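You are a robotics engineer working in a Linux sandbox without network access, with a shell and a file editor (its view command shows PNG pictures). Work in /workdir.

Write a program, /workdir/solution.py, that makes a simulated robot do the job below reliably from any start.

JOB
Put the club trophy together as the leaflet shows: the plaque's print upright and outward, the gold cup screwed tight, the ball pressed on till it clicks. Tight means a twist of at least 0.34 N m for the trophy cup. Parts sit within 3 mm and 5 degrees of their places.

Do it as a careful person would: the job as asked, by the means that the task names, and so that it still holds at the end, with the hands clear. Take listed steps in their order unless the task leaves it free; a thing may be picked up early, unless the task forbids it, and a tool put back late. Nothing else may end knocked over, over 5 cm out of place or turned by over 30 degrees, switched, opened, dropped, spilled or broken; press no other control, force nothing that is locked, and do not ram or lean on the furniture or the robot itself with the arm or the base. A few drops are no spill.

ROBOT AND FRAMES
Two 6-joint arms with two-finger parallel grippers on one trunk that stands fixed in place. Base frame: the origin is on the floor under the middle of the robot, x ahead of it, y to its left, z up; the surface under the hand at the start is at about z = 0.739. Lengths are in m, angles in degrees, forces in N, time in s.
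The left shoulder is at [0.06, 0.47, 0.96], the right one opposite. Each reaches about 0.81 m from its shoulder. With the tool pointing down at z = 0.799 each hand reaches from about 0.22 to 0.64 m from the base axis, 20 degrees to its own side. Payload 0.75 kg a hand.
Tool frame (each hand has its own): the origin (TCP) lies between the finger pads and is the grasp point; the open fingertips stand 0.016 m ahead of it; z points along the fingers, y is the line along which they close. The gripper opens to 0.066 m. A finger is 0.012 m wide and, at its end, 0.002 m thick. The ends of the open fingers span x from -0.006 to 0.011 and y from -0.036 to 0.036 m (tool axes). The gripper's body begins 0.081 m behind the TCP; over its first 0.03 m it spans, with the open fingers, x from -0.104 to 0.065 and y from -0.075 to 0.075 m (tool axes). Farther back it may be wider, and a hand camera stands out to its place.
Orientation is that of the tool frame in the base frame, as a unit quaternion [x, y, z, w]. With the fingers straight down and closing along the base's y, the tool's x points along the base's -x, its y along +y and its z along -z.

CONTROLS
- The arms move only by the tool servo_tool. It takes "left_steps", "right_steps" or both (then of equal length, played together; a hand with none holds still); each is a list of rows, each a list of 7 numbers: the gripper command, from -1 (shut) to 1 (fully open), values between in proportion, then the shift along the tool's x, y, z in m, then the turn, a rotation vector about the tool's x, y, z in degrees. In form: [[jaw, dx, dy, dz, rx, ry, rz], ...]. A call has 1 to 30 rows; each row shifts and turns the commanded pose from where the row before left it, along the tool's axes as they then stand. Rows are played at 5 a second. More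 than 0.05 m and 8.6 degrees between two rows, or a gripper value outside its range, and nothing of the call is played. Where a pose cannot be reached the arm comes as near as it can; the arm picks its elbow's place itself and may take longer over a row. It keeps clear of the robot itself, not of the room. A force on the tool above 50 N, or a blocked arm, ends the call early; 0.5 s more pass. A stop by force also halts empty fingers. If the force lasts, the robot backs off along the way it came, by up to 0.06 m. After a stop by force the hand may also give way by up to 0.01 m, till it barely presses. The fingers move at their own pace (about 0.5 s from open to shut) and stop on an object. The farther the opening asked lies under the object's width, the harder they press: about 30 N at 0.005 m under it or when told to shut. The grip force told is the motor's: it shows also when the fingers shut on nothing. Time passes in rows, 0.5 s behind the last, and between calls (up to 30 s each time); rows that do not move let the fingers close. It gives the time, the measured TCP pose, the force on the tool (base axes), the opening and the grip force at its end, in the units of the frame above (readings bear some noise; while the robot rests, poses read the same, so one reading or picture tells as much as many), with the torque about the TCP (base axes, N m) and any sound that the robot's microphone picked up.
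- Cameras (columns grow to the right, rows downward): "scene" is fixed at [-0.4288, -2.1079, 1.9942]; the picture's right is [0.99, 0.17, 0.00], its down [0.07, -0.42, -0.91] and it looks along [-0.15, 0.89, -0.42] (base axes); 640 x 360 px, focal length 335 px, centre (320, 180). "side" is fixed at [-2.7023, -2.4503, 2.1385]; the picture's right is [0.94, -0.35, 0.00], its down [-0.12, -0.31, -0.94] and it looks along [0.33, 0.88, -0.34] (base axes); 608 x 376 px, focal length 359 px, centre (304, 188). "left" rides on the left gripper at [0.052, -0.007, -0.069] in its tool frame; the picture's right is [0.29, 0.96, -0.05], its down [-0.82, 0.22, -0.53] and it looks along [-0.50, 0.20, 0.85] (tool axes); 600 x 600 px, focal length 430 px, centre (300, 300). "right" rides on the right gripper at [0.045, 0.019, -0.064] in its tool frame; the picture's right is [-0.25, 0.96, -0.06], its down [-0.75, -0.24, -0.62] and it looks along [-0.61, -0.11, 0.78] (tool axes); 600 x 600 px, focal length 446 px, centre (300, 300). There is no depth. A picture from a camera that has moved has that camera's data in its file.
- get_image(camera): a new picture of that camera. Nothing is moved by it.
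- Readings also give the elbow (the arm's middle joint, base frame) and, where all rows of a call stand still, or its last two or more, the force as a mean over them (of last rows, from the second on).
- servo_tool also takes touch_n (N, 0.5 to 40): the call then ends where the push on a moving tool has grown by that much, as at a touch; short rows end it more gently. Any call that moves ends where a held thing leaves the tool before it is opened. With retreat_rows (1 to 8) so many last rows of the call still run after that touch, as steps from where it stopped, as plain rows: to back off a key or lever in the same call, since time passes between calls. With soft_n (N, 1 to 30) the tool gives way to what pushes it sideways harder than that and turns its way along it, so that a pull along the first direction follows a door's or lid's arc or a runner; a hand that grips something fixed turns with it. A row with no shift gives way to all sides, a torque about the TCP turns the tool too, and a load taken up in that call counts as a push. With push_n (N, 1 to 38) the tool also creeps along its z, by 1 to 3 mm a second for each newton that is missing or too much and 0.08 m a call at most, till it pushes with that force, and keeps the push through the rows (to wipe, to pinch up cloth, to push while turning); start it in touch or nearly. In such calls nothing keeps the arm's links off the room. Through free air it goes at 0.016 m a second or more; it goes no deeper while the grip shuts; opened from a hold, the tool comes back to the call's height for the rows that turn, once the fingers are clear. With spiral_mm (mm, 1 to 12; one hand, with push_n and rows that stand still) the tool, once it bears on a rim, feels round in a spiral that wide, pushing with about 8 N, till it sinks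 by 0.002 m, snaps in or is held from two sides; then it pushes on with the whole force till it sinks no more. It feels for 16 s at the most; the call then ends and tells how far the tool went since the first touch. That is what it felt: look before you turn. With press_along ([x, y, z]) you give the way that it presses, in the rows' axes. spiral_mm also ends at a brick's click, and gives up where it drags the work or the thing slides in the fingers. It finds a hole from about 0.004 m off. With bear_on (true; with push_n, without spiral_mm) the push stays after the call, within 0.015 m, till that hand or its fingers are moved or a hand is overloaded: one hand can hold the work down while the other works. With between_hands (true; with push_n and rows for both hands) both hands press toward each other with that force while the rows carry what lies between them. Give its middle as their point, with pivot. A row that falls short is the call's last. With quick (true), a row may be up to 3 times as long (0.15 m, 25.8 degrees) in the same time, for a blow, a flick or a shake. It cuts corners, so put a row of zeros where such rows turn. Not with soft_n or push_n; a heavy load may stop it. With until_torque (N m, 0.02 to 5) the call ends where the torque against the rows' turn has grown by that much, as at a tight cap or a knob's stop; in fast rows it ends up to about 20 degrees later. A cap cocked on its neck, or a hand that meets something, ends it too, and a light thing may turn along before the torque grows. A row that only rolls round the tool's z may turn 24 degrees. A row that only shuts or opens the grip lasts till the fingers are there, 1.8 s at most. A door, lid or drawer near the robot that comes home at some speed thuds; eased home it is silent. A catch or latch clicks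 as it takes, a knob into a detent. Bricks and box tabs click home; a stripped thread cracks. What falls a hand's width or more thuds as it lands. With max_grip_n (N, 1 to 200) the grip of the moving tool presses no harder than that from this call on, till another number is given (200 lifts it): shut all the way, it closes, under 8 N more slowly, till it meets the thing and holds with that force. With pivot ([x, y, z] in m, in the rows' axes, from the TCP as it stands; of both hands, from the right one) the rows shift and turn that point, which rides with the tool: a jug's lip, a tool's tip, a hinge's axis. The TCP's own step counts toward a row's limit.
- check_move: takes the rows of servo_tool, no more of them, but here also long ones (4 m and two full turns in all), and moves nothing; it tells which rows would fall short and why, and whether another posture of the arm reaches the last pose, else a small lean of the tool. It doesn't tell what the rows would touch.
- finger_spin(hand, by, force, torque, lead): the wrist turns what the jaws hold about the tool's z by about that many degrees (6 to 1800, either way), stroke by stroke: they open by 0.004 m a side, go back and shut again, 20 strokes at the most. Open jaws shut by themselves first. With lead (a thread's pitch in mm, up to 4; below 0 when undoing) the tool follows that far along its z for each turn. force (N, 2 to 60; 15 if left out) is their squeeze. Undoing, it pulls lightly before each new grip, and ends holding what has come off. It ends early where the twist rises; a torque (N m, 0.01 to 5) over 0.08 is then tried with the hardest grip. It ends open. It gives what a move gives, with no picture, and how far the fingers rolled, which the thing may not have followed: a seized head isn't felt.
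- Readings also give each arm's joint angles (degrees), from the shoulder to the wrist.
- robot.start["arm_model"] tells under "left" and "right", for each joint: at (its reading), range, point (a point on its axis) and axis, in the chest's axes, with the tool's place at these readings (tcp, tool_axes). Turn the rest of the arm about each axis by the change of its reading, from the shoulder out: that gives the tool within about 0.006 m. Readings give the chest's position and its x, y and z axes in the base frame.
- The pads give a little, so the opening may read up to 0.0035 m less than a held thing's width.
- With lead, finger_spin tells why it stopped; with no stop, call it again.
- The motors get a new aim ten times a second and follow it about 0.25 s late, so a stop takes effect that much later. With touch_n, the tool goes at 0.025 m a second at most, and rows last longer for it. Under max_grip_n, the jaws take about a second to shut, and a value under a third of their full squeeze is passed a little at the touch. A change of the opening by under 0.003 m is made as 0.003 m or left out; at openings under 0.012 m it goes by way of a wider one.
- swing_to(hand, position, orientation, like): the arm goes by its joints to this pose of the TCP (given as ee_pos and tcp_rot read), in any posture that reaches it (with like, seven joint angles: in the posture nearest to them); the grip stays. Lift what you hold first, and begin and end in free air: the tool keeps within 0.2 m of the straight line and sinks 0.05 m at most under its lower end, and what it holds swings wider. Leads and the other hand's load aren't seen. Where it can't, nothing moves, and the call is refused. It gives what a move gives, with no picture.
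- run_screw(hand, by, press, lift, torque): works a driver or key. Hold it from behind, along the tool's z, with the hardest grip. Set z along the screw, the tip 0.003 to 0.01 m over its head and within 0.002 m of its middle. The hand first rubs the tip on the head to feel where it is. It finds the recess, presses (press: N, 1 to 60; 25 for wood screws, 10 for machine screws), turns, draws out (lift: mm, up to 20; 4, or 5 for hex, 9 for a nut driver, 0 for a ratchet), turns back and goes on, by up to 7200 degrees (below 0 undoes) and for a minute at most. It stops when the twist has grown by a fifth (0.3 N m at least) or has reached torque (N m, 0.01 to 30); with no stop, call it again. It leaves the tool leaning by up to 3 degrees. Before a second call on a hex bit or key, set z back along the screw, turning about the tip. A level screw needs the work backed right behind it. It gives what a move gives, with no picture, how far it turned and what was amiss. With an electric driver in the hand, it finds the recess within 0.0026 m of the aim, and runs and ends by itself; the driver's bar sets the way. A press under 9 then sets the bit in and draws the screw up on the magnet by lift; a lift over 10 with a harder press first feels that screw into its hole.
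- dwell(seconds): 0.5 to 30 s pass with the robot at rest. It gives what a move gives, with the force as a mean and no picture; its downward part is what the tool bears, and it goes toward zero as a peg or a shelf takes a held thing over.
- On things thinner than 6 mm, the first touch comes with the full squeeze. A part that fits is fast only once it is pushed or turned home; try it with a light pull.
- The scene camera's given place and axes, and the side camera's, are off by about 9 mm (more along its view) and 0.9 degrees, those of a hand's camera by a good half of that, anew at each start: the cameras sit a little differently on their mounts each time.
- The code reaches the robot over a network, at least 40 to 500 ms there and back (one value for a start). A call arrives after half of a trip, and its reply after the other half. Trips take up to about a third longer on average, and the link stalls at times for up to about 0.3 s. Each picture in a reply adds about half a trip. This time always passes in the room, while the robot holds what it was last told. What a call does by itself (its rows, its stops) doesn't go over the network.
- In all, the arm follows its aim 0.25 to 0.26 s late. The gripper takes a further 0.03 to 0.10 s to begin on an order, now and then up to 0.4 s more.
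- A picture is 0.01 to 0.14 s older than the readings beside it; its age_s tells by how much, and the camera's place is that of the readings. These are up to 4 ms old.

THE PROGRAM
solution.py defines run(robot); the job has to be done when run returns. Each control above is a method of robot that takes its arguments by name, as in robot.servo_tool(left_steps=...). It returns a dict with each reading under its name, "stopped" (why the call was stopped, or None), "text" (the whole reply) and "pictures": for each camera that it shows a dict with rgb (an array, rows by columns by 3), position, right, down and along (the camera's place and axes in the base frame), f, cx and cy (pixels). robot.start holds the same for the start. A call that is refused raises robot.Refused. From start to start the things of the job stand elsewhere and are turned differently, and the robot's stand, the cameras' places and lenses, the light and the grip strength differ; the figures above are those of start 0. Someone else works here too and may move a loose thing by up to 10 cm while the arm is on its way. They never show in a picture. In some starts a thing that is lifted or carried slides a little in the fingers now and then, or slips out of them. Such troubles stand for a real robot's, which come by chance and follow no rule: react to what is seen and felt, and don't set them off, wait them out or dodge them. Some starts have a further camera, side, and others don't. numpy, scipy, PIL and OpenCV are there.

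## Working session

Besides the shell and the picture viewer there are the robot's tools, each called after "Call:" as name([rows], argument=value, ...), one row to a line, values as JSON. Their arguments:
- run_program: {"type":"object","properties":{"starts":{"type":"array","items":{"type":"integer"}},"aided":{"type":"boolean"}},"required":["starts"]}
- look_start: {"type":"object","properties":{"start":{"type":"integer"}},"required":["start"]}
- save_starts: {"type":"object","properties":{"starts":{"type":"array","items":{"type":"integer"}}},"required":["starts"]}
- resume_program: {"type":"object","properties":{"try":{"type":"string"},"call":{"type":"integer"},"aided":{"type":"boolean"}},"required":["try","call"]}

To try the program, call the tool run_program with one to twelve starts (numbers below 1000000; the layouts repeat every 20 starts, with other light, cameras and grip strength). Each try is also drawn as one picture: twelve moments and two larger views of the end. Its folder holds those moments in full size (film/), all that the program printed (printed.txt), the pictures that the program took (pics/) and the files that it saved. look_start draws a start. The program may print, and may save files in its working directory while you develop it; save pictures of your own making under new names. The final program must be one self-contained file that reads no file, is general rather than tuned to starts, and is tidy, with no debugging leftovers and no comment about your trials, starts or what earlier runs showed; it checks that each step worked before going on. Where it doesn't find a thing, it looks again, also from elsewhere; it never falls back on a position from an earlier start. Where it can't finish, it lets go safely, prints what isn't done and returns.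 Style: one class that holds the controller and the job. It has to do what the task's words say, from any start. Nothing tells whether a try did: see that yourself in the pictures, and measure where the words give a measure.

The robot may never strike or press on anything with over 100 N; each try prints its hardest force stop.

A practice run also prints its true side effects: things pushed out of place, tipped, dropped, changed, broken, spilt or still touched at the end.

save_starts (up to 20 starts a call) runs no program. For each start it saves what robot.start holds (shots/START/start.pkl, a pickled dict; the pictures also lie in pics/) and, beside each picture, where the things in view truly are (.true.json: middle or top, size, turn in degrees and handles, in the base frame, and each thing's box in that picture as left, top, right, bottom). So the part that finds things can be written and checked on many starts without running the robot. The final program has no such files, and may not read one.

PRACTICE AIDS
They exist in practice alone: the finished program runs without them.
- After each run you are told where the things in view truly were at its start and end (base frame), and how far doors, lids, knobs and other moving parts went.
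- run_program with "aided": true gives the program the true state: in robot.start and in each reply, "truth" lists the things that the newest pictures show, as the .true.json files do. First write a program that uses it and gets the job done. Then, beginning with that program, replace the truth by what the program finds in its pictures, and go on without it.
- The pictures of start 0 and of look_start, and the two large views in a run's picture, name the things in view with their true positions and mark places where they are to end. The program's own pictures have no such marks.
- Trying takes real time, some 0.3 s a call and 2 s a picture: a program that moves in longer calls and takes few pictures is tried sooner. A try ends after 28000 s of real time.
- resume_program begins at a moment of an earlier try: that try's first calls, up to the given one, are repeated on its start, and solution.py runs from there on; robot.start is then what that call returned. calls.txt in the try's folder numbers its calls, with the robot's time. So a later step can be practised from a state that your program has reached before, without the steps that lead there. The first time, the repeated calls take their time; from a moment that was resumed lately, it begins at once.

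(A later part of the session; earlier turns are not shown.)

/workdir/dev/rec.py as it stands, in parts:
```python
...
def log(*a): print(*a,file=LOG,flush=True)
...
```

```bash
cd /workdir && sed -n '52,166p' runs/039_start45/log.txt | cut -c1-190
```

```text
67  glide [-0.9 -0.1 -1.2 | 0.2 0.1 -0.1] F [-0.7, -0.1, -3.2] gap 55.4 
68 look left  col(1.0 s0.70 d0.6) 
70 look right  pla(0.8 s0.82 d0.6) 
70 == read_print t 164 cpu 77
== lettering (True, np.float32(0.1333383))
70 == pick plaque right cost 0.0 tilt 10 [30.  0. 47.] at [ 300. -138.  779.] up 1.00 t 164 cpu 77
75 look right  pla(0.8 s0.84 d1.7) 
76  glide [-0.8 0.0 -0.4 | 0.0 0.2 0.4] F [0.7, -0.6, 1.9] gap 17.7 
77 look right  pla(0.8 s0.86 d0.6) 
78  settle 1 [0.1 0.7 -3.1 | -0.2 0.0 -0.4] -> [-0.8 0.2 -0.7 | -0.1 -0.0 0.0]
79  glide [-0.1 0.0 -0.3 | 0.1 -0.0 0.0] F [1.0, 0.0, 1.9] gap 17.7 
80  settle 1 [-0.0 0.1 -1.7 | 0.1 -0.1 -0.0] -> [-0.2 -0.1 0.3 | 0.1 -0.1 -0.0]
82  glide [0.2 0.1 -0.7 | 0.1 -0.1 -0.0] F [-0.4, -0.2, -3.6] gap 3.1 [85.8 -127.5 39.5 | 0.0 -0.1 -48.8]
83 look right  pla(0.4 s0.86 d3.2) plaque [84.8 -127.1 36.9 | -0.9 -0.9 -48.5]
83 == insert right plaque t 191 cpu 78
85 look right  pla(0.4 s0.93 d1.7) plaque [-0.5 -0.8 57.8 | 0.2 -1.0 -0.1]
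88 look left  bas(0.6 s0.59 d1.8) pla(0.9 s0.66 d5.3) plaque [2.1 -0.3 62.4 | 0.6 0.1 0.2]
90 look left  bas(0.4 s0.50 d0.3) pla(0.9 s0.68 d0.7) plaque [2.2 -0.2 62.9 | 0.8 0.2 -0.1]
91  glide [1.3 -0.5 -1.1 | -0.1 0.1 0.0] F [-4.0, -4.5, 0.3] gap 3.1 [1.3 0.2 42.5 | -0.1 0.0 0.0]
93  settle 2 [1.3 0.2 1.9 | -0.1 0.0 0.0] -> [-0.0 0.6 -1.5 | -0.2 -0.1 0.1]
94 look left  bas(0.4 s0.55 d0.3) pla(0.9 s0.75 d0.1) plaque [-0.3 0.6 39.0 | -0.3 0.2 0.2]
96  settle 2 [-0.3 0.6 -1.6 | -0.3 0.2 0.2] -> [-0.3 -0.4 0.6 | -0.6 -0.2 0.3]
97  glide [0.9 0.6 4.0 | 0.3 0.3 -0.2] F [1.6, 0.3, 9.4] gap 3.1 [-0.0 1.2 34.8 | 0.1 0.4 -0.2]
99 look right  pla(0.4 s0.86 d2.1) plaque [-1.7 0.7 32.9 | -0.5 1.5 -0.3]
100 look left  bas(0.4 s0.55 d0.2) pla(0.9 s0.69 d2.1) plaque [-1.4 0.4 34.8 | -0.5 2.9 0.2]
101  glide [0.7 -0.2 -0.6 | 0.0 -0.3 0.1] F [0.4, 0.2, -4.1] gap 3.1 [-0.5 0.7 55.9 | -0.3 2.7 0.3]
102 look right  pla(0.4 s0.92 d2.0) plaque [-0.9 1.1 54.4 | -0.3 1.8 -0.1]
105 look left  bas(0.4 s0.52 d1.6) pla(0.9 s0.57 d2.7!) plaque [-0.0 -2.8 54.8 | -1.9 1.0 4.7]
106  glide [0.7 -0.2 0.9 | -0.1 -0.4 -0.1] F [4.4, 5.2, -1.1] gap 3.1 [1.1 0.4 44.3 | 0.1 -0.4 -0.1]
109  settle 3 [1.1 0.4 3.7 | 0.1 -0.4 -0.1] -> [0.5 0.4 0.0 | -0.1 -0.2 0.2]
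110 look left  bas(-0.1 s0.48 d0.0) pla(0.9 s0.58 d2.6!) plaque [0.4 3.8 42.2 | 1.9 1.7 -3.7]
111  glide [0.1 0.3 -0.5 | -0.1 0.2 0.1] F [-0.2, -0.4, -3.7] gap 3.1 [0.2 3.8 56.1 | 1.7 1.8 -3.6]
112 look right  pla(0.4 s0.92 d3.1) plaque [-0.4 4.8 53.8 | 1.8 0.3 -4.2]
114 look left  bas(0.5 s0.52 d0.7) pla(0.9 s0.59 d2.2) plaque [0.3 3.6 56.0 | 1.8 0.9 -3.3]
115  glide [0.4 -0.5 -0.3 | -0.2 -0.2 -0.3] F [-3.9, -5.3, 0.0] gap 3.1 [0.9 -0.1 43.1 | -0.1 -0.3 -0.3]
118  settle 3 [0.9 -0.1 2.5 | -0.1 -0.3 -0.3] -> [0.6 -0.1 0.1 | -0.4 -0.2 0.1]
119 look left  bas(0.5 s0.50 d0.1) pla(0.9 s0.58 d1.3) plaque [-0.4 -0.7 41.5 | -0.8 -0.2 0.5]
123  settle 4 [-0.4 -0.7 0.9 | -0.8 -0.2 0.5] -> [0.7 0.3 -0.4 | -0.6 -0.2 0.0]
124  glide [1.7 1.6 7.3 | 0.3 -0.3 -0.2] F [1.5, 0.4, 14.2] gap 3.1 [0.6 2.9 37.8 | 0.4 -0.1 -0.2]
126 look right  pla(0.4 s0.89 d2.0) plaque [0.2 2.9 36.1 | 0.3 -0.8 -1.1]
127 look left  bas(0.4 s0.50 d0.2) pla(0.9 s0.65 d2.2) plaque [0.8 2.6 38.2 | 0.4 0.2 -0.9]
128  glide [-0.5 -0.0 -2.3 | -0.3 0.0 0.1] F [0.3, 0.2, -3.3] gap 3.1 [0.5 1.9 54.2 | 0.1 0.1 -0.8]
129 look right  pla(0.4 s0.89 d1.7) plaque [0.2 2.2 52.9 | 0.2 -0.8 -1.0]
131 look left  bas(0.7 s0.61 d1.9) pla(0.8 s0.73 d1.8) plaque [1.0 3.2 55.5 | 0.6 0.0 -1.1]
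132  glide [-0.3 0.1 0.1 | -0.1 0.1 0.2] F [0.0, 0.7, 0.4] gap 3.1 [-0.3 -0.3 43.7 | -0.1 0.0 0.2]
133  settle 1 [-0.3 -0.3 3.1 | -0.1 0.0 0.2] -> [0.5 -0.2 0.0 | -0.2 -0.2 -0.0]
134 look left  bas(0.7 s0.62 d0.1) pla(0.8 s0.71 d0.3) plaque [0.7 -0.2 40.6 | -0.1 -0.0 -0.1]
135  settle 1 [0.7 -0.2 0.0 | -0.1 -0.0 -0.1] -> [0.5 -0.1 -0.1 | -0.1 -0.0 -0.1]
136  glide [0.1 -0.4 0.0 | -0.1 0.1 -0.3] F [0.4, 0.1, 1.9] gap 3.1 [0.2 -0.3 30.6 | -0.2 0.0 -0.3]
137 look left  bas(0.7 s0.62 d0.1) pla(0.8 s0.69 d0.3) plaque [0.5 -0.4 30.6 | -0.1 0.0 -0.2]
138  glide [0.4 0.3 0.7 | -0.1 0.1 -0.2] F [0.9, 1.0, 2.1] gap 3.1 [0.2 0.5 17.3 | -0.1 0.0 -0.2]
139  glide [0.3 0.3 0.1 | -0.1 0.1 -0.3] F [0.0, 1.0, 2.6] gap 3.1 [0.1 0.5 3.4 | -0.1 0.0 -0.3]
140  glide [0.3 0.2 2.0 | -0.1 0.1 -0.3] F [1.0, 0.3, 4.5] gap 3.1 [0.2 0.4 -0.0 | -0.1 -0.0 -0.3]
141 look left  bas(0.5 s0.61 d0.1) pla(0.6 s0.72 d4.9!) plaque [4.3 -0.2 -3.5 | 0.4 -2.2 -0.7]
142  glide [0.1 0.8 -0.9 | -0.2 0.0 0.0] F [0.2, 0.8, -1.8] gap 3.1 [3.9 0.3 55.6 | 0.3 -2.3 -0.6]
143 look right  pla(0.4 s0.92 d4.0) plaque [-0.1 0.0 57.8 | -0.2 -0.9 -0.3]
143 XX insert RuntimeError("the plaque doesn't go in") <
143 == insert right plaque t 290 cpu 86
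147 look right  pla(0.4 s0.91 d0.5) plaque [-1.6 1.3 57.9 | 0.1 0.1 -0.3]
149 look left  bas(0.7 s0.58 d0.6) pla(0.9 s0.65 d2.6) plaque [-0.4 2.1 60.2 | 0.5 0.8 -0.2]
151 look left  bas(0.4 s0.51 d0.1) pla(0.9 s0.70 d0.4) plaque [-0.3 2.3 60.5 | 0.7 1.2 -0.2]
152  glide [-0.1 -0.2 -0.0 | 0.0 -0.3 0.2] F [0.8, 0.1, 1.6] gap 3.1 [0.2 -0.1 43.4 | 0.2 -0.2 0.2]
155  settle 3 [0.2 -0.1 2.9 | 0.2 -0.2 0.2] -> [0.5 0.1 0.7 | -0.2 0.0 0.0]
156 look left  bas(0.4 s0.56 d0.1) pla(0.9 s0.75 d0.1) plaque [0.4 -0.1 41.0 | -0.3 0.2 0.1]
157  glide [1.6 1.0 7.1 | 0.1 -0.1 -0.2] F [0.4, -0.4, 15.8] gap 3.1 [0.8 1.9 37.6 | 0.1 -0.0 -0.2]
159 look right  pla(0.4 s0.87 d2.4) plaque [1.2 2.0 35.4 | -0.3 -2.0 -0.9]
160 look left  bas(0.4 s0.53 d0.1) pla(0.9 s0.72 d1.9) plaque [0.8 1.9 37.3 | -0.2 -0.4 -0.4]
161  glide [-0.5 -0.6 -0.8 | -0.2 0.1 0.2] F [0.2, 0.3, -3.7] gap 3.1 [0.8 0.8 55.7 | -0.5 -0.4 -0.3]
162 look right  pla(0.4 s0.89 d0.9) plaque [0.3 0.9 55.2 | -0.5 -0.8 -0.3]
165 look left  bas(0.5 s0.59 d0.8) pla(0.9 s0.55 d2.7!) plaque [0.8 -3.5 54.1 | -3.4 -2.2 4.2]
166  glide [-0.3 0.2 -0.3 | -0.1 0.0 0.0] F [4.9, 7.8, -2.0] gap 3.1 [-0.4 -0.1 43.2 | -0.1 -0.0 0.0]
170  settle 4 [-0.4 -0.1 2.7 | -0.1 -0.0 0.0] -> [0.1 -0.1 0.0 | -0.1 -0.1 0.1]
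171 look left  bas(0.5 s0.56 d0.4) pla(0.9 s0.58 d3.3!) plaque [0.1 4.0 43.0 | 2.8 1.9 -3.7]
172  glide [-0.1 -0.1 -1.0 | -0.1 0.0 0.3] F [-0.5, 0.9, -3.4] gap 3.1 [0.1 3.6 55.4 | 2.7 1.9 -3.3]
173 look right  pla(0.4 s0.92 d2.1) plaque [-0.1 4.4 53.7 | 2.9 0.8 -3.9]
175 look left  bas(0.5 s0.51 d0.4) pla(0.9 s0.59 d1.5) plaque [0.2 3.5 55.0 | 2.9 1.3 -3.1]
176  glide [0.4 -0.4 -0.4 | 0.1 -0.0 -0.4] F [-4.5, -8.0, -0.7] gap 3.1 [0.6 0.3 43.1 | 0.1 0.0 -0.4]
179  settle 3 [0.6 0.3 2.6 | 0.1 0.0 -0.4] -> [0.4 0.4 0.8 | -0.4 -0.1 -0.1]
180 look left  bas(0.5 s0.51 d0.1) pla(0.9 s0.58 d1.2) plaque [-0.6 -0.3 41.9 | -0.9 -0.1 0.2]
186  settle 6 [-0.6 -0.3 1.4 | -0.9 -0.1 0.2] -> [0.2 0.3 -0.0 | -0.5 0.1 0.3]
187  glide [1.0 1.7 7.5 | 0.7 -0.1 0.0] F [1.1, 2.4, 13.0] gap 3.1 [-0.5 2.7 38.1 | 0.7 0.3 0.0]
189 look right  pla(0.4 s0.90 d1.7) plaque [-0.7 1.0 34.6 | 0.4 -0.5 -0.7]
190 look left  bas(0.5 s0.51 d0.1) pla(0.9 s0.61 d2.0) plaque [-0.9 0.2 36.5 | 0.2 0.0 0.1]
191  glide [-0.5 -0.5 -0.9 | -0.2 0.1 0.2] F [0.1, 0.2, -4.9] gap 3.1 [-1.0 -0.7 55.6 | 0.0 0.0 0.3]
192 look right  pla(0.4 s0.91 d1.1) plaque [-1.3 -0.4 54.7 | 0.1 -0.3 -0.3]
195 look left  bas(0.7 s0.59 d0.9) pla(0.8 s0.74 d1.8) plaque [-0.3 -0.1 56.1 | 0.4 0.6 -0.5]
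196  glide [0.8 -0.6 -0.9 | -0.1 -0.4 0.4] F [-4.4, -5.8, -0.1] gap 3.1 [1.4 -0.1 42.4 | 0.1 -0.4 0.4]
199  settle 3 [1.4 -0.1 1.9 | 0.1 -0.4 0.4] -> [-0.6 -0.1 0.6 | 0.1 -0.2 0.1]
200 look left  bas(0.7 s0.61 d0.1) pla(0.8 s0.73 d0.4) plaque [-0.3 0.1 41.1 | 0.3 -0.2 -0.0]
201  glide [-0.3 0.7 5.7 | 0.5 0.0 0.2] F [-0.1, -2.1, 7.2] gap 3.1 [-0.9 0.7 36.4 | 0.4 0.3 0.3]
203 look right  pla(0.4 s0.82 d2.5) plaque [-0.3 0.8 33.5 | -0.1 -1.5 -0.1]
204 look left  bas(0.7 s0.59 d0.1) pla(0.8 s0.71 d1.6) plaque [-0.5 0.5 35.1 | 0.1 0.1 0.2]
205  glide [-0.1 0.6 -0.4 | -0.1 0.1 -0.0] F [0.1, -1.0, -3.4] gap 3.1 [-1.0 0.8 56.1 | -0.1 0.1 0.1]
206 look right  pla(0.4 s0.90 d1.1) plaque [-2.1 0.9 55.9 | 0.1 0.3 0.3]
206 XX insert RuntimeError("the plaque doesn't go in") <
206 == insert right plaque t 397 cpu 95
210 look right  pla(0.4 s0.91 d0.8) plaque [-0.1 0.4 53.8 | 0.3 -0.3 -0.3]
212 look left  bas(0.7 s0.57 d0.3) pla(0.9 s0.67 d2.3) plaque [0.8 0.7 55.9 | 0.7 0.4 -0.3]
214 look left  bas(0.4 s0.55 d0.2) pla(0.9 s0.75 d0.6) plaque [1.1 0.8 56.2 | 0.8 0.6 -0.2]
215  glide [0.9 -0.3 -1.3 | -0.1 -0.1 -0.0] F [-4.7, -6.3, 0.1] gap 3.1 [1.1 0.2 42.1 | -0.0 -0.2 -0.0]
221  settle 6 [1.1 0.2 1.6 | -0.0 -0.2 -0.0] -> [-0.0 0.5 0.6 | -0.2 -0.1 0.0]
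222 look left  bas(0.4 s0.56 d0.2) pla(0.9 s0.68 d0.3) plaque [-0.1 0.4 41.2 | -0.3 0.2 0.2]
223  glide [1.0 0.6 7.0 | 0.3 -0.2 0.1] F [0.4, 0.8, 16.0] gap 3.1 [0.4 1.3 37.4 | 0.3 0.0 0.1]
225 look right  pla(0.4 s0.84 d1.7) plaque [0.6 -0.2 30.0 | -0.4 -1.4 -0.4]
226 look left  bas(0.4 s0.57 d0.1) pla(0.9 s0.69 d1.7) plaque [0.0 -0.3 31.7 | -0.4 -0.0 -0.1]
227  glide [-0.4 -0.1 -0.1 | 0.0 0.0 -0.1] F [1.0, 1.6, 1.7] gap 3.1 [-0.3 -0.2 17.7 | 0.0 0.0 -0.1]
228  glide [-0.3 -0.0 0.8 | 0.1 -0.0 -0.1] F [0.8, 1.2, 1.1] gap 3.1 [-0.3 0.0 4.6 | 0.1 0.1 -0.1]
229  glide [0.4 0.2 2.2 | 0.2 -0.1 -0.1] F [-2.9, -5.0, 4.0] gap 3.1 [0.2 0.7 0.2 | 0.2 0.0 -0.1]
230 look left  bas(0.5 s0.58 d0.0) pla(0.4 s0.71 d1.2) plaque [0.8 -0.1 -0.7 | 0.3 0.0 0.0]
230 == release right plaque base t 442 cpu 98
232  glide [-0.5 -0.2 -0.0 | -0.2 0.1 0.1] F [-0.4, 0.1, -1.9] gap 17.2 
232 == seated plaque t 448 cpu 98
235 look right  bas(0.7 s0.63 d3.3) pla(0.6 s0.78 d2.3) 
235 == seated? plaque True [1.1 0.3 -3.1 | 0.4 0.5 0.2]
235 == pick column left cost 0.0 tilt 0 [ 0.  0. 43.] at [250. -42. 780.] up 1.00 t 453 cpu 99
```

```bash
cd /workdir && python dev/pics.py 039_start45 3 440 94:pla 100:pla 110:pla 127:pla 134:pla 141:pla 156:pla 160:pla 204:pla -f && echo ok
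```

```text
ok
```

View /tmp/m.png

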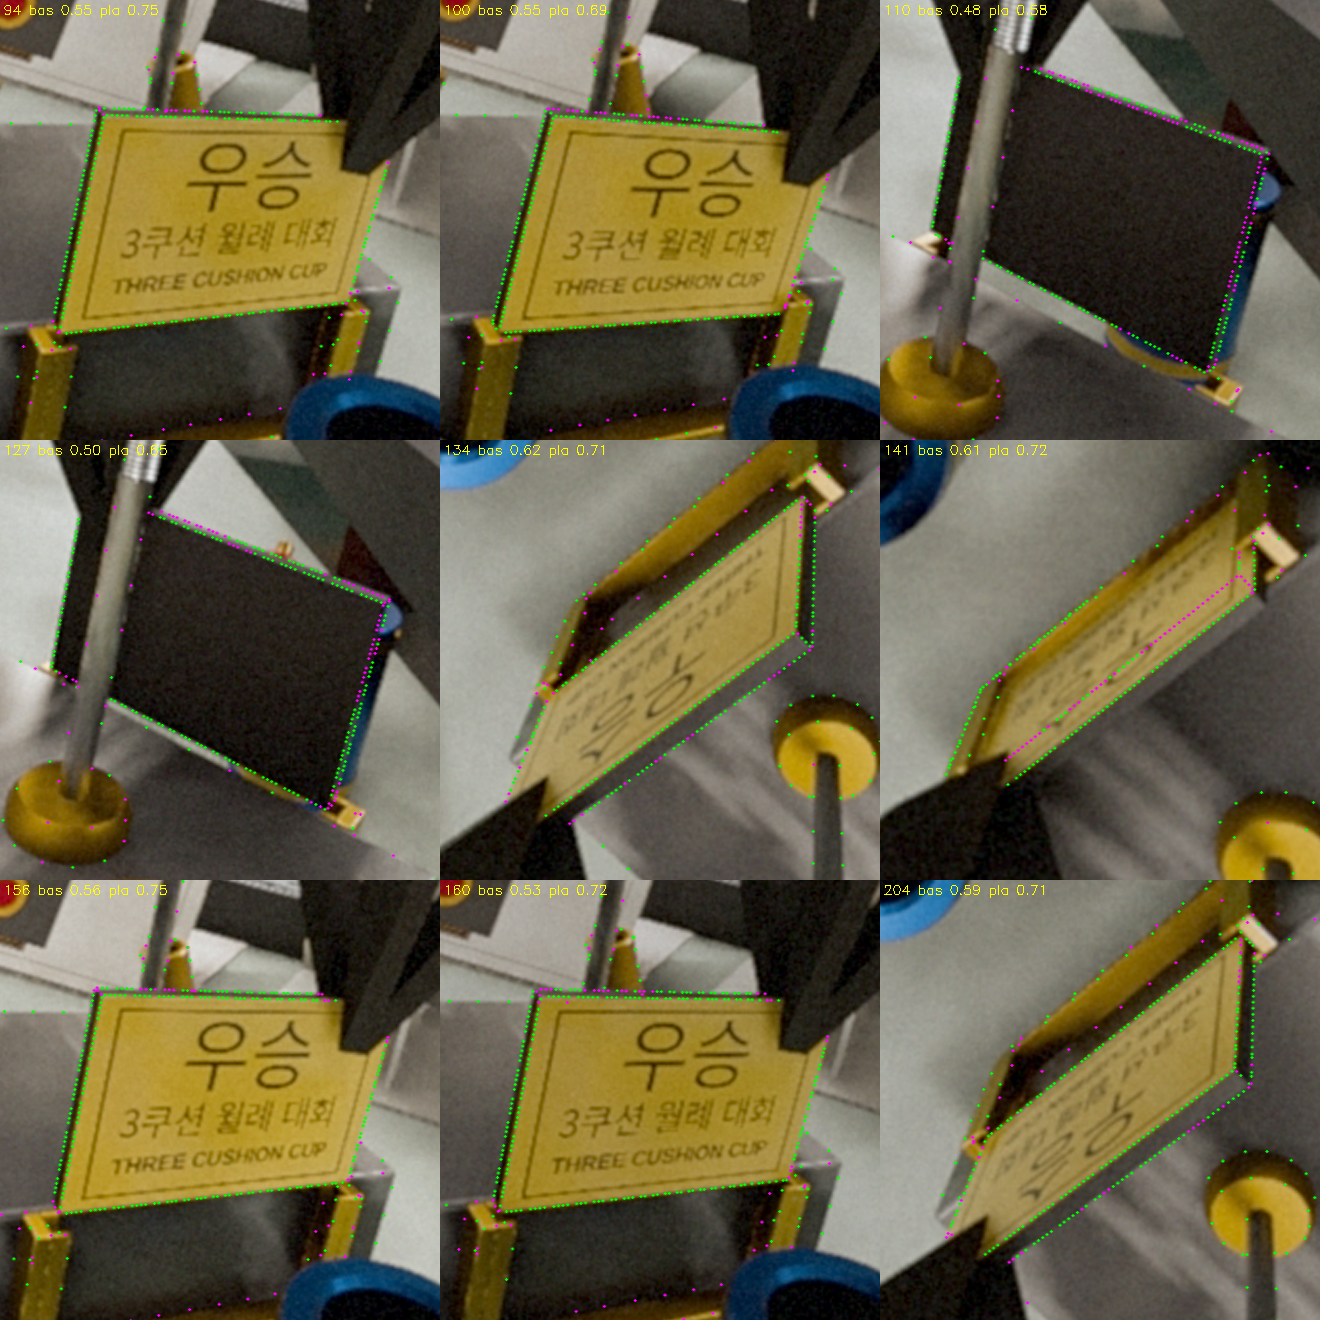

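```bash
cd /workdir && cat > dev/att.py <<'EOF'
import sys,glob,re
for run in sys.argv[1:]:
    for d in sorted(glob.glob(f'runs/{run}_start*')):
        out={};cur=None
        for l in open(d+'/log.txt'):
            m=re.match(r'(\d+) == insert \w+ (.*) t \d',l)
            if m: cur=m[2];s=int(m[1])
            m=re.match(r'(\d+) (== release|XX insert)',l)
            if m and cur: out.setdefault(cur,[]).append(int(m[1])-s);cur=None
        print(d[5:],' '.join(f"{k[:3]}{v}" for k,v in out.items()))
EOF
python dev/att.py 024 036 039; cat src/h_moving.py
```

```text
024_start12 pla[27] col[13] dis[17] cup[24] bal[14] fir[18] sec[15]
024_start13 pla[19] col[15] dis[18] cup[15] bal[14] fir[15] sec[35]
024_start14 pla[18] col[3]
024_start15 pla[21] col[18] dis[18] cup[17] bal[53] fir[19] sec[18]
024_start16 pla[17] col[15] dis[22] cup[21] bal[19] fir[20] sec[16]
024_start17 pla[18] col[14] dis[18] cup[13] bal[30] fir[17] sec[16]
024_start18 pla[16] col[17] dis[15] cup[15] bal[14] fir[18] sec[16]
024_start2 pla[21] col[16] dis[17] cup[19] bal[15] fir[24] sec[17]
024_start30 pla[22] col[17] dis[23] cup[14] bal[15] fir[17] sec[17]
024_start6 pla[22] col[17] dis[18] cup[16] bal[15] fir[20] sec[23]
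024_start8 pla[25] col[14] dis[16] cup[14] bal[22] fir[18] sec[18]
024_start9 pla[20] col[16] dis[17] cup[17] bal[24] fir[19] sec[21]
036_start40 pla[7, 17] col[17] dis[15] cup[14]
036_start41 pla[64] col[16] dis[15] cup[20] bal[20, 16] fir[17] sec[21]
036_start42 pla[29] col[15] dis[18] cup[15] bal[22] fir[21] sec[18]
036_start43 pla[20] col[17] dis[14] cup[15] bal[19] fir[14] sec[22]
036_start44 pla[19] col[16] dis[17] cup[22] bal[15] fir[24] sec[19]
036_start53 pla[16] col[17] dis[19] cup[18] bal[16] fir[30] sec[26]
036_start54 pla[19] col[19] dis[19] cup[17] bal[15] fir[17] sec[25]
036_start55 pla[32] col[15] dis[19] cup[14] bal[15] fir[19] sec[15]
036_start56 pla[21] col[13] dis[17] cup[16] bal[16] fir[16] sec[17]
036_start57 pla[19] col[14] dis[15] cup[17] bal[17] fir[15] sec[40]
036_start58 pla[21] col[18] dis[15] cup[16] bal[17] fir[20] sec[18]
036_start59 pla[17] col[15] dis[15] cup[20] bal[16] fir[18] sec[18]
039_start45 pla[60, 63, 24] col[17] dis[15] cup[17] bal[15] fir[30] sec[17]
039_start47 pla[15] col[17] dis[17] cup[22] bal[16] fir[19] sec[17]
039_start48 pla[20] col[17] dis[15] cup[15] bal[17] fir[17] sec[16]
039_start49 pla[23] col[16] dis[17] cup[13] bal[18] fir[18] sec[24]
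039_start50 pla[18] col[17] dis[20] cup[22] bal[16] fir[18] sec[19]
039_start51 pla[45] col[16] dis[17] cup[22] bal[17] fir[22] sec[25]
039_start52 pla[19] col[15] dis[22] cup[14] bal[23]
039_start60 pla[8, 42] col[18] dis[24] cup[16] bal[19] fir[32] sec[30]
039_start61 pla[49] col[13] dis[14] cup[16] bal[15] fir[17] sec[33]
039_start66 pla[17] col[16] dis[15] cup[16] bal[17] fir[22] sec[17]
039_start73 pla[45] col[15] dis[17] cup[14] bal[15] fir[26] sec[22]
039_start74 pla[31] col[18] dis[18] cup[17] bal[17] fir[20] sec[24]
    # ------------------------------------------------------------ moving

    def spheres(self, hand, q, gap, load=True):
        """Centres and radii of spheres that fill the forearm, the hand and what it holds, at each posture."""
        local, name = hand_spheres(gap, self.state[hand, "mount"][:3, 3]), self.held(hand)
        if load and name:
            form = self.forms[name]
            points = np.vstack([p[::len(p) // 24 + 1, :3] for p in (form.corners, form.edges, form.walls)])
            local = np.vstack([local, np.c_[apply(self.state[name], points * self.size), np.full(len(points), 3 * MM)]])
        forearm, tool = links(hand, q + self.state[hand, "zeros"])
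        centres = np.concatenate([apply(forearm, np.outer(np.arange(6) * 0.05, EZ)), apply(tool, local[:, :3])], -2)
        return centres, np.r_[np.full(6, 0.048), local[:, 3]]

    def clearance(self, hand, q, gap=None, ignore=(), tips=1):
        """The free room round the arm at each posture, as far as it is under some centimetres.
        The room at the fingertips counts tips times, and again so often over the table."""
        gap = max(self.gap(hand), self.jaws[hand]) if gap is None else gap
        centres, radii = self.spheres(hand, q, gap, self.held(hand) not in ignore)
        height = centres[..., 2] - self.table
        room = distance_to(DECK, centres, 0) - self.daring
        for shoulder in SHOULDER.values():
            away = centres - shoulder[:3, 3]
            room = np.minimum(room, np.maximum(norm(away[..., :2], axis=-1) - 0.09, away[..., 2] - 0.08))
        if self.bench is not None:
            room = np.minimum(room, distance_to(BACKDROP, apply(self.bench, centres), radii + 0.04))
        reach = np.broadcast_to(radii + 0.04, room.shape)
        for name in self.things():
            if name not in ignore and self.parent[name] not in HANDS:
                form = self.forms[name]
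                near = cdist([self.middle(name)], centres.reshape(-1, 3)).reshape(room.shape) < form.radius + reach
                local = apply(inv(self.place(name)), centres[near]) / self.size
                room[near] = np.minimum(room[near], self.size * distance_to(form, local, reach[near]))
        if OTHER[hand] not in ignore:
            others, sizes = self.spheres(OTHER[hand], self.joints[OTHER[hand]], self.gap(OTHER[hand]))
            near = ((centres > others.min(0) - 0.14) & (centres < others.max(0) + 0.14)).all(-1)
            room[near] = np.minimum(room[near], (cdist(centres[near], others) - sizes).min(1) - 0.01)
        weights = np.where(radii < 6 * MM, tips, 1)
        return np.minimum((room - radii) * weights, (height - radii) * weights ** 2).min(-1)

    def effort(self, hand, stations, gap=None, ignore=(), margin=0.012, tips=3):
        """The cost of passing through the tool poses stations[0], stations[1], ...; infinite where it can't be done."""
        q = self.solve(hand, np.array(stations))
        cost = np.where(np.ptp(q, axis=0).max(-1) < 1.0, strain(q).max(0), np.inf)
        room = np.where(np.isfinite(cost), apply(stations[0], -0.2 * EZ)[..., 2] - self.table - 0.045, -1)
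        for posture in q:
            able = room > -self.daring
            room[able] = np.minimum(room[able], self.clearance(hand, posture[able], gap, ignore, tips))
        return cost + np.where(room > -self.daring, 4 * ramp(room, margin, -self.daring) ** 2, np.inf)

    def lag(self, hand, q, way):
        """By how much weight and friction keep each joint from its aim while it turns this way (-1 to 1)."""
        forearm, tool = links(hand, q)
        lever = sum(norm((T - SHOULDER[hand])[..., :2, 3], axis=-1, keepdims=True) * share
                    for T, share in ((forearm @ FOREARM, 0.8), (tool, 0.2)))
        sag = np.radians([0, -0.2, 0.3, 0, 0.08, 0] + lever * [0, 3.4, 0, 0, 0, 0])
        friction = np.radians([0.16, 0.26, 0.4, 0.2, 0.21, 0.22] + lever * [0, 1.8, 0, 0, 0, 0])
        return sag - way * friction + self.lag_trim[hand][0] * (1 - way) / 2 + self.lag_trim[hand][1] * (1 + way) / 2

    def anchor(self, hand):
        """Gives the arm a known aim that keeps it where it is."""
        self.aims[hand] = self.joints[hand] - self.lag(hand, self.joints[hand], 0)
        T = self.commanded[hand] = forward(hand, self.aims[hand])
        self.note(self.robot.swing_to(hand=hand, position=T[:3, 3].tolist(),
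                                      orientation=Rotation.from_matrix(T[:3, :3]).as_quat().tolist(),
                                      like=np.insert(np.degrees(self.aims[hand]), 2, 0).tolist()))

    def command(self, hand, aims):
        """Sends the arm's aim through these joint angles. The robot rounds each row; the next one makes up for that."""
        aims = np.clip(aims, LOWEST - 2 * DEG, HIGHEST + 2 * DEG)
        aims = resample(hand, [self.aims[hand], *aims, aims[-1]], 0.045, 8 * DEG)
        for batch in np.split(aims, range(30, len(aims), 30)):
            T, rows = self.commanded[hand], []
            for aim in forward(hand, batch):
                step = offset(inv(T) @ aim, pose())
                move, turning = step[:3].round(4), np.degrees(step[3:]).round(2)
                rows.append(np.r_[2 * self.jaws[hand] / FULL_GAP - 1, move, turning].tolist())
                T = T @ pose(rot(turning * DEG), move)
            reply = self.robot.servo_tool(**{hand + "_steps": rows})
            self.note(reply)
            self.aims[hand], self.commanded[hand] = batch[-1], T
            if reply["stopped"] or "approached as far" in reply["text"]:
                for each in HANDS:
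                    self.anchor(each)
                if self.held(hand) and "left the tool" in reply["text"]:
                    self.lose(self.held(hand))
                raise RuntimeError(f"the {hand} arm didn't get there: {reply['stopped'] or 'out of reach'}")

    def follow(self, hand, path, force=None):
        """Moves the joints along a path, aiming ahead by their lag and by what the force on the work takes.
        A move without a force goes through free air and teaches that lag."""
        path = np.vstack([self.joints[hand], path])
        if not np.isfinite(path).all():
            raise RuntimeError(f"the {hand} arm can't reach")
        way = np.clip(np.diff(path, axis=0) / (0.04 * DEG), -1, 1)
        aims = path - self.lag(hand, path, np.vstack([way[0], way]))
        if force is not None:
            aims += [force @ derivative(lambda angles: forward(hand, angles), q)[:3] / STIFFNESS for q in path]
        self.command(hand, aims)
        if force is None:
            miss = 0.15 * np.clip(self.joints[hand] - path[-1], -TRIM, TRIM)
            self.lag_trim[hand] = np.clip(self.lag_trim[hand] + miss * (way[-1] == [[-1], [1]]), -TRIM, TRIM)

    def glide(self, hand, T, stride=0.008, force=None):
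        """Moves the tool straight to T."""
        start = self.tool(hand)
        step = offset(T, start)
        count = int(max(norm(step[:3]) / stride, norm(step[3:]) / (4 * DEG))) + 1
        path = self.solve(hand, np.array([nudged(start, step * k / count) for k in range(count + 1)]))
        if not np.abs(np.diff(path, axis=0)).max() < 1:
            raise RuntimeError(f"the {hand} arm can't reach")
        self.follow(hand, path[1:], force)

    def travel(self, hand, T):
        """Takes the tool to T by the shortest of some ways over and round what stands there.
        With a load, low ways well inside the table's edge count as shorter."""
        def trip(corners):
            path = np.vstack([corners[0], resample(hand, corners, 0.025, 6 * DEG)])
            gone = np.r_[0, np.cumsum(norm(np.diff(forward(hand, path)[:, :3, 3], axis=0), axis=1))]
            return path[1:], self.clearance(hand, path), gone

        def detours(q):
            here = self.tool(hand, q)
            inward = unit((SHOULDER[hand] - here)[:3, 3] * (1, 1, 0))
            sideways = [0, 0.16 * inward, *apply(about_z(np.arange(0, 360, 60)), 0.07 * inward)]
            moves = [up * EZ + side for up in (0, 0.04, 0.09, 0.15, 0.24) for side in sideways]
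            raised = q + np.radians(self.random.normal((0, -20, 5, 0, 0, 0), (12, 12, 15, 5, 15, 0), (30, 6)))
            postures = np.clip(np.r_[self.solve(hand, pose(p=moves) @ here), raised], LOWEST, HIGHEST)
            rooms = [(p, trip([q, p])[1]) for p in postures if np.abs(p - q).max() < 2]
            return [p for p, room in rooms if room.min() > min(room[0], 0.012) - 0.003]

        def lengths(corners):
            postures = np.concatenate([np.linspace(corners[:, i], corners[:, i + 1], 5, axis=1) for i in range(3)], 1)
            points = forward(hand, postures)[..., :3, 3]
            steps = norm(np.diff(points, axis=1), axis=2) + 0.05 * norm(np.diff(postures, axis=1), axis=2)
            if self.held(hand):
                _, behind, height = np.moveaxis(apply(self.bench, points[:, 1:]), -1, 0)
                steps *= 1 + 40 * height * (0.25 + ramp(behind - TABLE_EDGE, 0.18, -0.02))
            return steps.sum(1)

        def ways():
            if not self.held(hand):
                yield start, goal
            corners = np.array(list(itertools.product([start], [start, *detours(start)], [goal, *detours(goal)], [goal])))
            yield from corners[lengths(corners).argsort()]

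        start, goal = self.joints[hand], self.solve(hand, T)
        if not np.isfinite(strain(goal)):
            raise RuntimeError(f"the {hand} arm can't reach")
        best = np.inf, None
        for count, (path, room, gone) in enumerate(map(trip, ways())):
            wanted = np.minimum(0.03, np.minimum(room[0] + 0.25 * gone, room[-1] + 0.25 * (gone[-1] - gone)))
            if room.min() > min(room[0], room[-1], 0.012) - 0.003 and (wanted - room).max() < best[0]:
                best = (wanted - room).max(), path
            if best[0] < (3 + count / 100) * MM:
                break
        if best[1] is None:
            raise RuntimeError(f"the {hand} arm has no free way")
        self.follow(hand, best[1])

    def park(self, hand):
        T = shift(0.25, -0.38 * SENSE[hand], self.table + 0.33) @ about_y(180)
        if norm(offset(T, self.tool(hand))) > 0.06:
            self.travel(hand, T)

    def set_jaws(self, hand, gap):
        if gap != self.jaws[hand] or gap > self.gap(hand) + 5 * MM:
            self.jaws[hand] = gap
            self.command(hand, [self.aims[hand]] * 3)

    def settle(self, hand, T, tip, tolerance):
        """Corrects the arm until tip, a pose in the tool, is sideways within tolerance of where T puts it."""
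        scales = np.r_[tolerance, tolerance, 1.5 * MM, np.full(3, 1.2 * DEG)]

        def miss(q):
            return offset(inv(T @ tip) @ self.tool(hand, q) @ tip, pose()) / scales

        for attempt in range(10):
            error = miss(self.joints[hand])
            if max(norm(error[:2]), np.abs(error).max()) < 1 + 0.15 * attempt:
                return
            ease = np.radians([3, 2 if np.abs(error[2:]).max() > 0.8 else 0, 1.5, 1.5, 1.5, 3])
            J = derivative(miss, self.joints[hand]) * ease
            self.follow(hand, [self.joints[hand] - ease * np.linalg.solve(J.T @ J + np.eye(6), J.T @ error)])
```

```bash
cd /workdir && for r in 036_start41 039_start51 039_start61 039_start73; do echo "--- $r"; awk '/== insert .* plaque/{p=1} /== release/{if(p)exit} p' runs/$r/log.txt | grep -v settle | sed -e 's/glide \[[^]]*\]/glide/' -e 's/ gap [0-9.]*//' | cut -c1-130; done
```

```text
--- 036_start41
61 == insert right plaque t 152 cpu 105
64 look right  pla(0.3 s0.95 d0.6) plaque [1.1 1.9 57.7 | 0.2 -0.4 0.0]
66 look left  bas(0.7 s0.61 d2.0) pla(0.8 s0.88 d3.0) plaque [3.1 2.5 59.6 | 0.4 0.6 0.0]
68 look left  bas(0.6 s0.65 d2.7) pla(-0.4 s0.51 d0.0) plaque [3.4 2.7 59.3 | 0.4 0.7 0.1]
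69  glide F [-3.2, -6.6, -0.4] [0.8 -0.6 42.7 | -0.2 0.1 -0.0]
73 look left  bas(0.6 s0.65 d0.1) pla(-0.2 s0.54 d0.0) plaque [-0.1 -0.4 40.4 | -0.0 0.2 -0.1]
74  glide F [-0.4, -2.3, 12.3] [0.4 -0.6 35.9 | -0.1 -0.0 -0.0]
76 look right  pla(0.4 s0.91 d2.9) plaque [-2.4 -0.6 32.7 | -0.4 1.7 0.3]
77 look left  bas(0.6 s0.66 d0.1) pla(-0.2 s0.40 d0.0) plaque [-2.4 -0.6 32.7 | -0.4 1.7 0.3]
78  glide F [-6.2, -11.1, 17.7] [-3.2 -1.2 33.1 | -0.2 1.1 0.0]
80  glide F [-1.1, -1.2, 24.1] [-3.0 -0.9 33.1 | -0.2 0.9 0.0]
82  glide F [-2.1, -4.1, 21.8] [-3.5 -0.9 33.0 | -0.2 1.0 0.1]
84  glide F [0.3, -1.0, 22.4] [-2.8 -0.6 33.1 | -0.2 0.9 0.1]
86  glide F [-2.9, -7.3, 17.4] [-3.2 -0.7 32.9 | -0.3 1.1 0.2]
88 look left  bas(0.6 s0.66 d0.0) pla(0.8 s0.56 d3.9) plaque [-1.3 -2.3 37.1 | 0.0 -0.7 -0.3]
89  glide F [0.0, -0.2, -4.4] [-1.2 -2.0 55.9 | 0.1 -0.9 -0.3]
90 look right  pla(0.3 s0.88 d0.8) plaque [-0.4 -2.0 56.7 | 0.1 -2.0 -0.3]
93 look left  bas(0.5 s0.76 d2.7) pla(0.9 s0.71 d1.9) plaque [-0.0 -3.2 56.0 | -0.3 -2.3 -0.9]
94  glide F [4.5, 8.7, -1.9] [0.1 0.6 42.5 | 0.1 -0.1 0.1]
97 look left  bas(0.4 s0.73 d0.2) pla(0.8 s0.81 d1.4) plaque [-1.8 0.7 41.9 | 0.1 0.5 0.1]
100  glide F [-1.4, -2.4, 9.6] [0.2 -0.4 35.5 | -0.1 0.1 0.0]
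102 look right  pla(0.4 s0.89 d1.6) plaque [-1.8 0.5 32.1 | -0.0 0.9 0.9]
103 look left  bas(0.4 s0.72 d0.1) pla(0.8 s0.80 d1.3) plaque [-1.2 0.8 33.4 | 0.2 -1.1 0.6]
104  glide F [0.3, -0.5, -3.1] [-2.3 0.8 55.2 | 0.1 -1.3 0.6]
105 look right  pla(0.3 s0.92 d2.2) plaque [-0.7 0.5 57.4 | 0.1 -3.1 0.3]
108 look left  bas(0.5 s0.59 d1.3) pla(0.9 s0.75 d1.4) plaque [0.1 0.4 58.1 | 0.4 -2.3 0.2]
109  glide F [4.3, 7.5, -1.7] [-0.6 -0.5 42.5 | -0.0 -0.1 -0.3]
114 look left  bas(0.6 s0.54 d0.3) pla(0.9 s0.68 d0.1) plaque [-0.6 0.2 41.9 | -0.1 -0.2 0.3]
121  glide F [0.9, 0.8, 2.3] [0.5 0.6 30.2 | 0.0 -0.2 0.4]
122 look left  bas(0.5 s0.58 d0.0) pla(0.8 s0.77 d0.3) plaque [0.4 0.7 30.4 | 0.1 -0.1 0.4]
123  glide F [0.8, -1.1, 2.9] [1.1 0.4 15.4 | -0.1 -0.4 0.0]
124  glide F [2.7, 0.9, 2.7] [0.6 0.5 0.9 | 0.2 -0.1 -0.0]
125 look left  bas(0.4 s0.60 d0.0) pla(0.6 s0.69 d0.2) plaque [0.6 0.7 1.1 | 0.3 -0.2 -0.1]
--- 039_start51
41 == insert right plaque t 106 cpu 73
43 look right  pla(0.4 s0.93 d1.1) plaque [2.0 1.5 63.0 | 0.5 0.0 -0.2]
45 look left  bas(0.7 s0.74 d3.9) pla(0.9 s0.75 d3.4) plaque [2.0 1.0 66.4 | 0.2 0.1 -0.4]
48 look left  bas(0.5 s0.63 d2.0) pla(0.9 s0.73 d1.0) plaque [2.2 1.8 67.0 | 0.5 0.0 -0.4]
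49  glide F [-0.2, 1.3, 2.1] [-0.1 -0.6 40.8 | -0.1 -0.3 0.1]
51 look left  bas(0.4 s0.65 d0.4) pla(0.8 s0.74 d0.4) plaque [-0.0 -0.0 38.1 | -0.1 -0.2 0.2]
52  glide F [-0.1, -2.4, 5.5] [1.4 -0.5 31.6 | 0.2 0.1 -0.0]
54 look right  pla(0.4 s0.84 d1.4) plaque [-1.4 -0.2 29.2 | -0.1 3.1 0.7]
55 look left  bas(0.4 s0.62 d0.2) pla(0.7 s0.76 d1.8) plaque [-2.7 0.4 30.9 | -0.1 5.2 0.4]
56  glide F [4.5, 5.8, 4.3] [4.1 0.6 23.5 | 0.6 -0.5 0.1]
57  glide F [2.7, -0.7, 6.9] [6.5 1.0 16.3 | 0.8 -0.6 -0.0]
58 look left  bas(0.4 s0.65 d0.3) pla(0.6 s0.71 d6.9!) plaque [-3.0 1.5 23.1 | 1.1 13.8 -0.5]
59  glide F [-1.0, -1.3, -3.6] [-4.0 0.5 52.2 | 0.9 14.1 -0.3]
60 look right  pla(0.4 s0.87 d2.5) plaque [-5.8 -0.0 54.6 | 0.8 16.2 0.2]
62 look left  bas(0.5 s0.67 d1.9) pla(0.9 s0.82 d1.6) plaque [-5.8 -0.3 56.0 | 0.8 17.0 0.2]
63  glide F [3.2, 7.5, -2.2] [0.7 -0.4 40.4 | -0.1 0.2 0.2]
67 look left  bas(0.5 s0.63 d0.1) pla(0.9 s0.75 d0.4) plaque [0.1 -0.2 37.8 | -0.6 0.0 -0.0]
68  glide F [2.1, -0.5, 6.8] [1.7 0.6 32.3 | 0.1 -0.1 -0.3]
70 look right  pla(0.4 s0.84 d2.8) plaque [-1.4 -0.1 31.9 | -0.1 3.5 -0.1]
71 look left  bas(0.5 s0.65 d0.0) pla(0.9 s0.70 d0.6) plaque [-1.1 -0.4 32.0 | -0.3 3.7 -0.2]
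72  glide F [-0.7, 0.1, -2.7] [-2.5 -0.9 53.2 | -0.3 3.9 -0.2]
73 look right  pla(0.4 s0.86 d0.2) plaque [-2.4 -0.8 53.1 | 0.0 4.1 -0.2]
76 look left  bas(0.6 s0.70 d3.0) pla(0.8 s0.76 d1.1) plaque [-3.4 -0.2 53.4 | 0.2 4.9 -0.3]
77  glide F [1.1, 1.1, 2.0] [-0.3 0.5 41.4 | -0.0 0.1 -0.0]
79 look left  bas(0.6 s0.71 d0.3) pla(0.8 s0.79 d0.7) plaque [-0.9 0.0 38.6 | 0.2 0.3 0.0]
82  glide F [-0.4, -1.4, 1.7] [0.0 0.3 28.1 | 0.2 0.3 -0.4]
83 look left  bas(0.6 s0.74 d0.1) pla(0.6 s0.70 d0.2) plaque [-0.1 0.3 28.0 | 0.1 0.3 -0.3]
84  glide F [0.5, 1.3, 1.6] [-0.2 -0.6 13.6 | 0.0 0.2 -0.1]
85  glide F [-2.0, -4.4, 2.8] [-0.3 -1.1 0.2 | -0.2 0.2 -0.1]
86 look left  bas(0.6 s0.75 d0.0) pla(0.3 s0.69 d0.6) plaque [-0.7 -0.8 0.1 | -0.3 0.2 -0.1]
--- 039_start61
59 == insert right plaque t 166 cpu 63
61 look right  pla(0.5 s0.84 d0.2) plaque [0.7 0.0 57.6 | 0.1 -1.4 -0.1]
64 look left  bas(0.6 s0.65 d1.7) pla(-0.9 s0.34 d0.0) plaque [1.6 0.3 57.3 | 0.1 -1.5 0.0]
67 look left  bas(0.8 s0.50 d8.1) pla(0.8 s0.67 d1.9) plaque [3.1 -0.7 58.9 | 0.2 -1.2 0.2]
68  glide F [1.5, 1.6, 2.6] [0.2 -0.8 41.8 | -0.2 -0.2 -0.1]
70 look left  bas(0.7 s0.48 d0.3) pla(0.8 s0.70 d2.5!) plaque [0.9 0.0 39.2 | -1.2 2.8 2.6]
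77  glide F [-3.4, -8.1, 9.0] [-4.5 1.0 37.9 | 0.1 1.1 0.1]
79 look right  pla(0.5 s0.87 d8.4) plaque [-10.4 0.5 32.5 | 1.2 3.8 -2.0]
80 look left  bas(0.7 s0.49 d2.1) pla(0.8 s0.74 d7.1!) plaque [-4.2 -0.8 38.5 | -0.2 1.0 -0.1]
81  glide F [-0.7, -0.5, -3.5] [-4.0 -0.6 55.2 | -0.2 0.8 -0.2]
82 look right  pla(0.5 s0.84 d1.2) plaque [-4.1 -0.4 54.7 | 1.1 -0.6 -2.3]
84 look left  bas(-0.1 s0.48 d0.0) pla(0.8 s0.65 d2.6) plaque [-3.2 -0.7 56.1 | 1.2 -1.9 -2.7]
85  glide F [4.5, 8.5, -2.8] [0.1 0.1 42.5 | 0.0 -0.0 0.1]
87 look left  bas(0.8 s0.49 d0.3) pla(0.8 s0.60 d0.3) plaque [-0.4 -0.0 39.2 | 0.2 -0.1 -0.2]
88  glide F [0.1, 0.6, 16.2] [-2.5 0.1 37.0 | -0.1 0.3 -0.0]
90 look right  pla(0.5 s0.87 d6.2) plaque [-8.2 0.4 31.7 | -0.4 4.2 0.3]
91 look left  bas(0.8 s0.49 d0.2) pla(0.9 s0.60 d4.7) plaque [-4.9 0.1 36.2 | -0.1 1.3 -0.1]
92  glide F [0.3, -0.5, -4.4] [-4.8 0.6 54.4 | -0.1 1.2 -0.2]
93 look right  pla(0.5 s0.83 d2.1) plaque [-2.3 0.6 55.6 | -0.2 -0.5 -0.1]
96 look left  bas(0.7 s0.54 d3.0) pla(0.9 s0.64 d2.6!) plaque [0.5 -1.5 55.1 | -2.4 -1.0 -1.2]
97  glide F [0.9, 3.3, 0.8] [-0.1 -1.0 43.1 | -0.3 0.0 -0.1]
101 look left  bas(0.7 s0.55 d0.4) pla(0.9 s0.70 d1.7) plaque [-1.6 2.4 40.2 | 1.0 0.5 0.8]
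103  glide F [-1.3, -2.1, 1.7] [-0.3 -0.3 30.5 | 0.1 0.1 0.0]
104 look left  bas(0.7 s0.55 d0.1) pla(0.8 s0.68 d0.8) plaque [-0.7 0.2 29.8 | 0.4 0.5 0.5]
105  glide F [-2.1, -5.7, 1.2] [1.1 0.4 15.4 | 0.1 -0.2 -0.1]
106  glide F [-0.2, 1.9, 2.2] [-0.2 0.4 1.6 | 0.1 -0.1 -0.0]
107  glide F [2.4, 1.1, 3.5] [-0.0 0.3 -1.7 | 0.1 0.1 -0.0]
108 look left  bas(0.6 s0.58 d0.1) pla(0.5 s0.63 d5.2!) plaque [0.3 0.6 -7.1 | 1.1 1.2 -0.5]
--- 039_start73
62 == insert right plaque t 160 cpu 56
64 look right  pla(0.4 s0.85 d1.9) plaque [0.5 0.9 57.0 | -0.1 0.0 -0.1]
66 look left  bas(0.7 s0.61 d4.9) pla(0.9 s0.71 d15.1!) plaque [12.3 0.7 61.5 | 0.6 0.9 -0.4]
69 look left  bas(0.4 s0.67 d1.7) pla(0.8 s0.62 d11.0) plaque [1.8 0.1 63.3 | 0.1 1.7 0.1]
70  glide F [-2.2, -5.3, 1.0] [-1.3 0.9 40.2 | 0.2 0.2 0.2]
74 look left  bas(0.4 s0.66 d0.3) pla(0.8 s0.66 d0.3) plaque [-0.3 0.7 36.2 | -0.0 0.0 0.1]
78  glide F [-1.7, -2.6, 7.8] [-2.2 0.2 31.6 | 0.1 0.3 0.2]
80 look right  pla(0.5 s0.69 d15.7!) plaque [3.0 -2.0 15.6 | -5.0 -12.0 -2.0]
81 look left  bas(0.4 s0.64 d0.3) pla(0.8 s0.68 d19.3!) plaque [-6.9 3.4 32.7 | 0.5 4.1 -3.3]
82  glide F [0.6, 0.9, -3.5] [-5.8 3.1 49.8 | 0.5 3.8 -3.3]
83 look right  pla(0.4 s0.81 d8.7) plaque [-3.6 0.1 43.5 | -0.1 0.6 -0.5]
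86 look left  bas(0.7 s0.60 d0.6) pla(0.8 s0.74 d5.3) plaque [-2.6 0.7 48.4 | 0.5 2.5 -0.4]
87  glide F [-3.0, -5.5, 0.4] [1.1 -0.0 39.6 | -0.0 0.0 -0.2]
89 look left  bas(0.7 s0.59 d0.4) pla(0.8 s0.82 d0.7) plaque [0.3 0.4 36.4 | 0.1 0.2 0.2]
90  glide F [-1.0, -1.8, 3.5] [-0.8 0.7 28.3 | 0.1 0.2 0.0]
91 look left  bas(0.7 s0.63 d0.1) pla(0.8 s0.77 d0.3) plaque [-0.5 0.5 28.3 | 0.1 0.4 0.0]
92  glide F [-0.9, -0.4, 1.6] [-0.8 0.5 15.3 | 0.1 0.3 0.1]
93  glide F [0.0, -1.0, 1.6] [-1.2 0.8 1.4 | 0.1 0.2 0.2]
94 look left  bas(0.6 s0.65 d0.3) pla(0.5 s0.56 d3.3!) plaque [3.6 1.3 -0.3 | -0.6 -5.5 -2.3]
95  glide F [-0.3, 0.4, -4.4] [5.4 1.5 50.2 | -0.6 -6.0 -2.4]
96 look right  pla(0.4 s0.83 d4.3) plaque [0.7 1.5 49.3 | -0.5 -2.9 -0.6]
98 look left  bas(0.6 s0.51 d1.0) pla(0.9 s0.71 d4.4) plaque [0.7 1.1 53.3 | 0.2 -0.7 0.0]
99  glide F [0.6, 1.2, 3.5] [-0.7 -0.1 39.3 | -0.1 -0.1 0.2]
102 look left  bas(0.6 s0.52 d0.4) pla(0.9 s0.70 d0.6) plaque [-0.3 -0.1 36.7 | -0.1 0.2 0.2]
103  glide F [0.8, -1.0, 1.8] [-0.4 0.3 27.1 | 0.0 0.1 0.2]
104 look left  bas(0.6 s0.50 d0.1) pla(0.8 s0.74 d0.2) plaque [-0.4 0.2 27.0 | -0.0 0.2 0.2]
105  glide F [-0.1, 0.4, 2.2] [-0.0 0.2 13.6 | 0.1 0.2 -0.1]
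106  glide F [-1.1, -0.9, 1.8] [-2.1 0.6 1.4 | 0.1 0.5 0.0]
107 look left  bas(0.7 s0.54 d0.4) pla(0.6 s0.73 d0.5) plaque [-1.5 0.3 1.4 | 0.1 0.6 -0.0]
```

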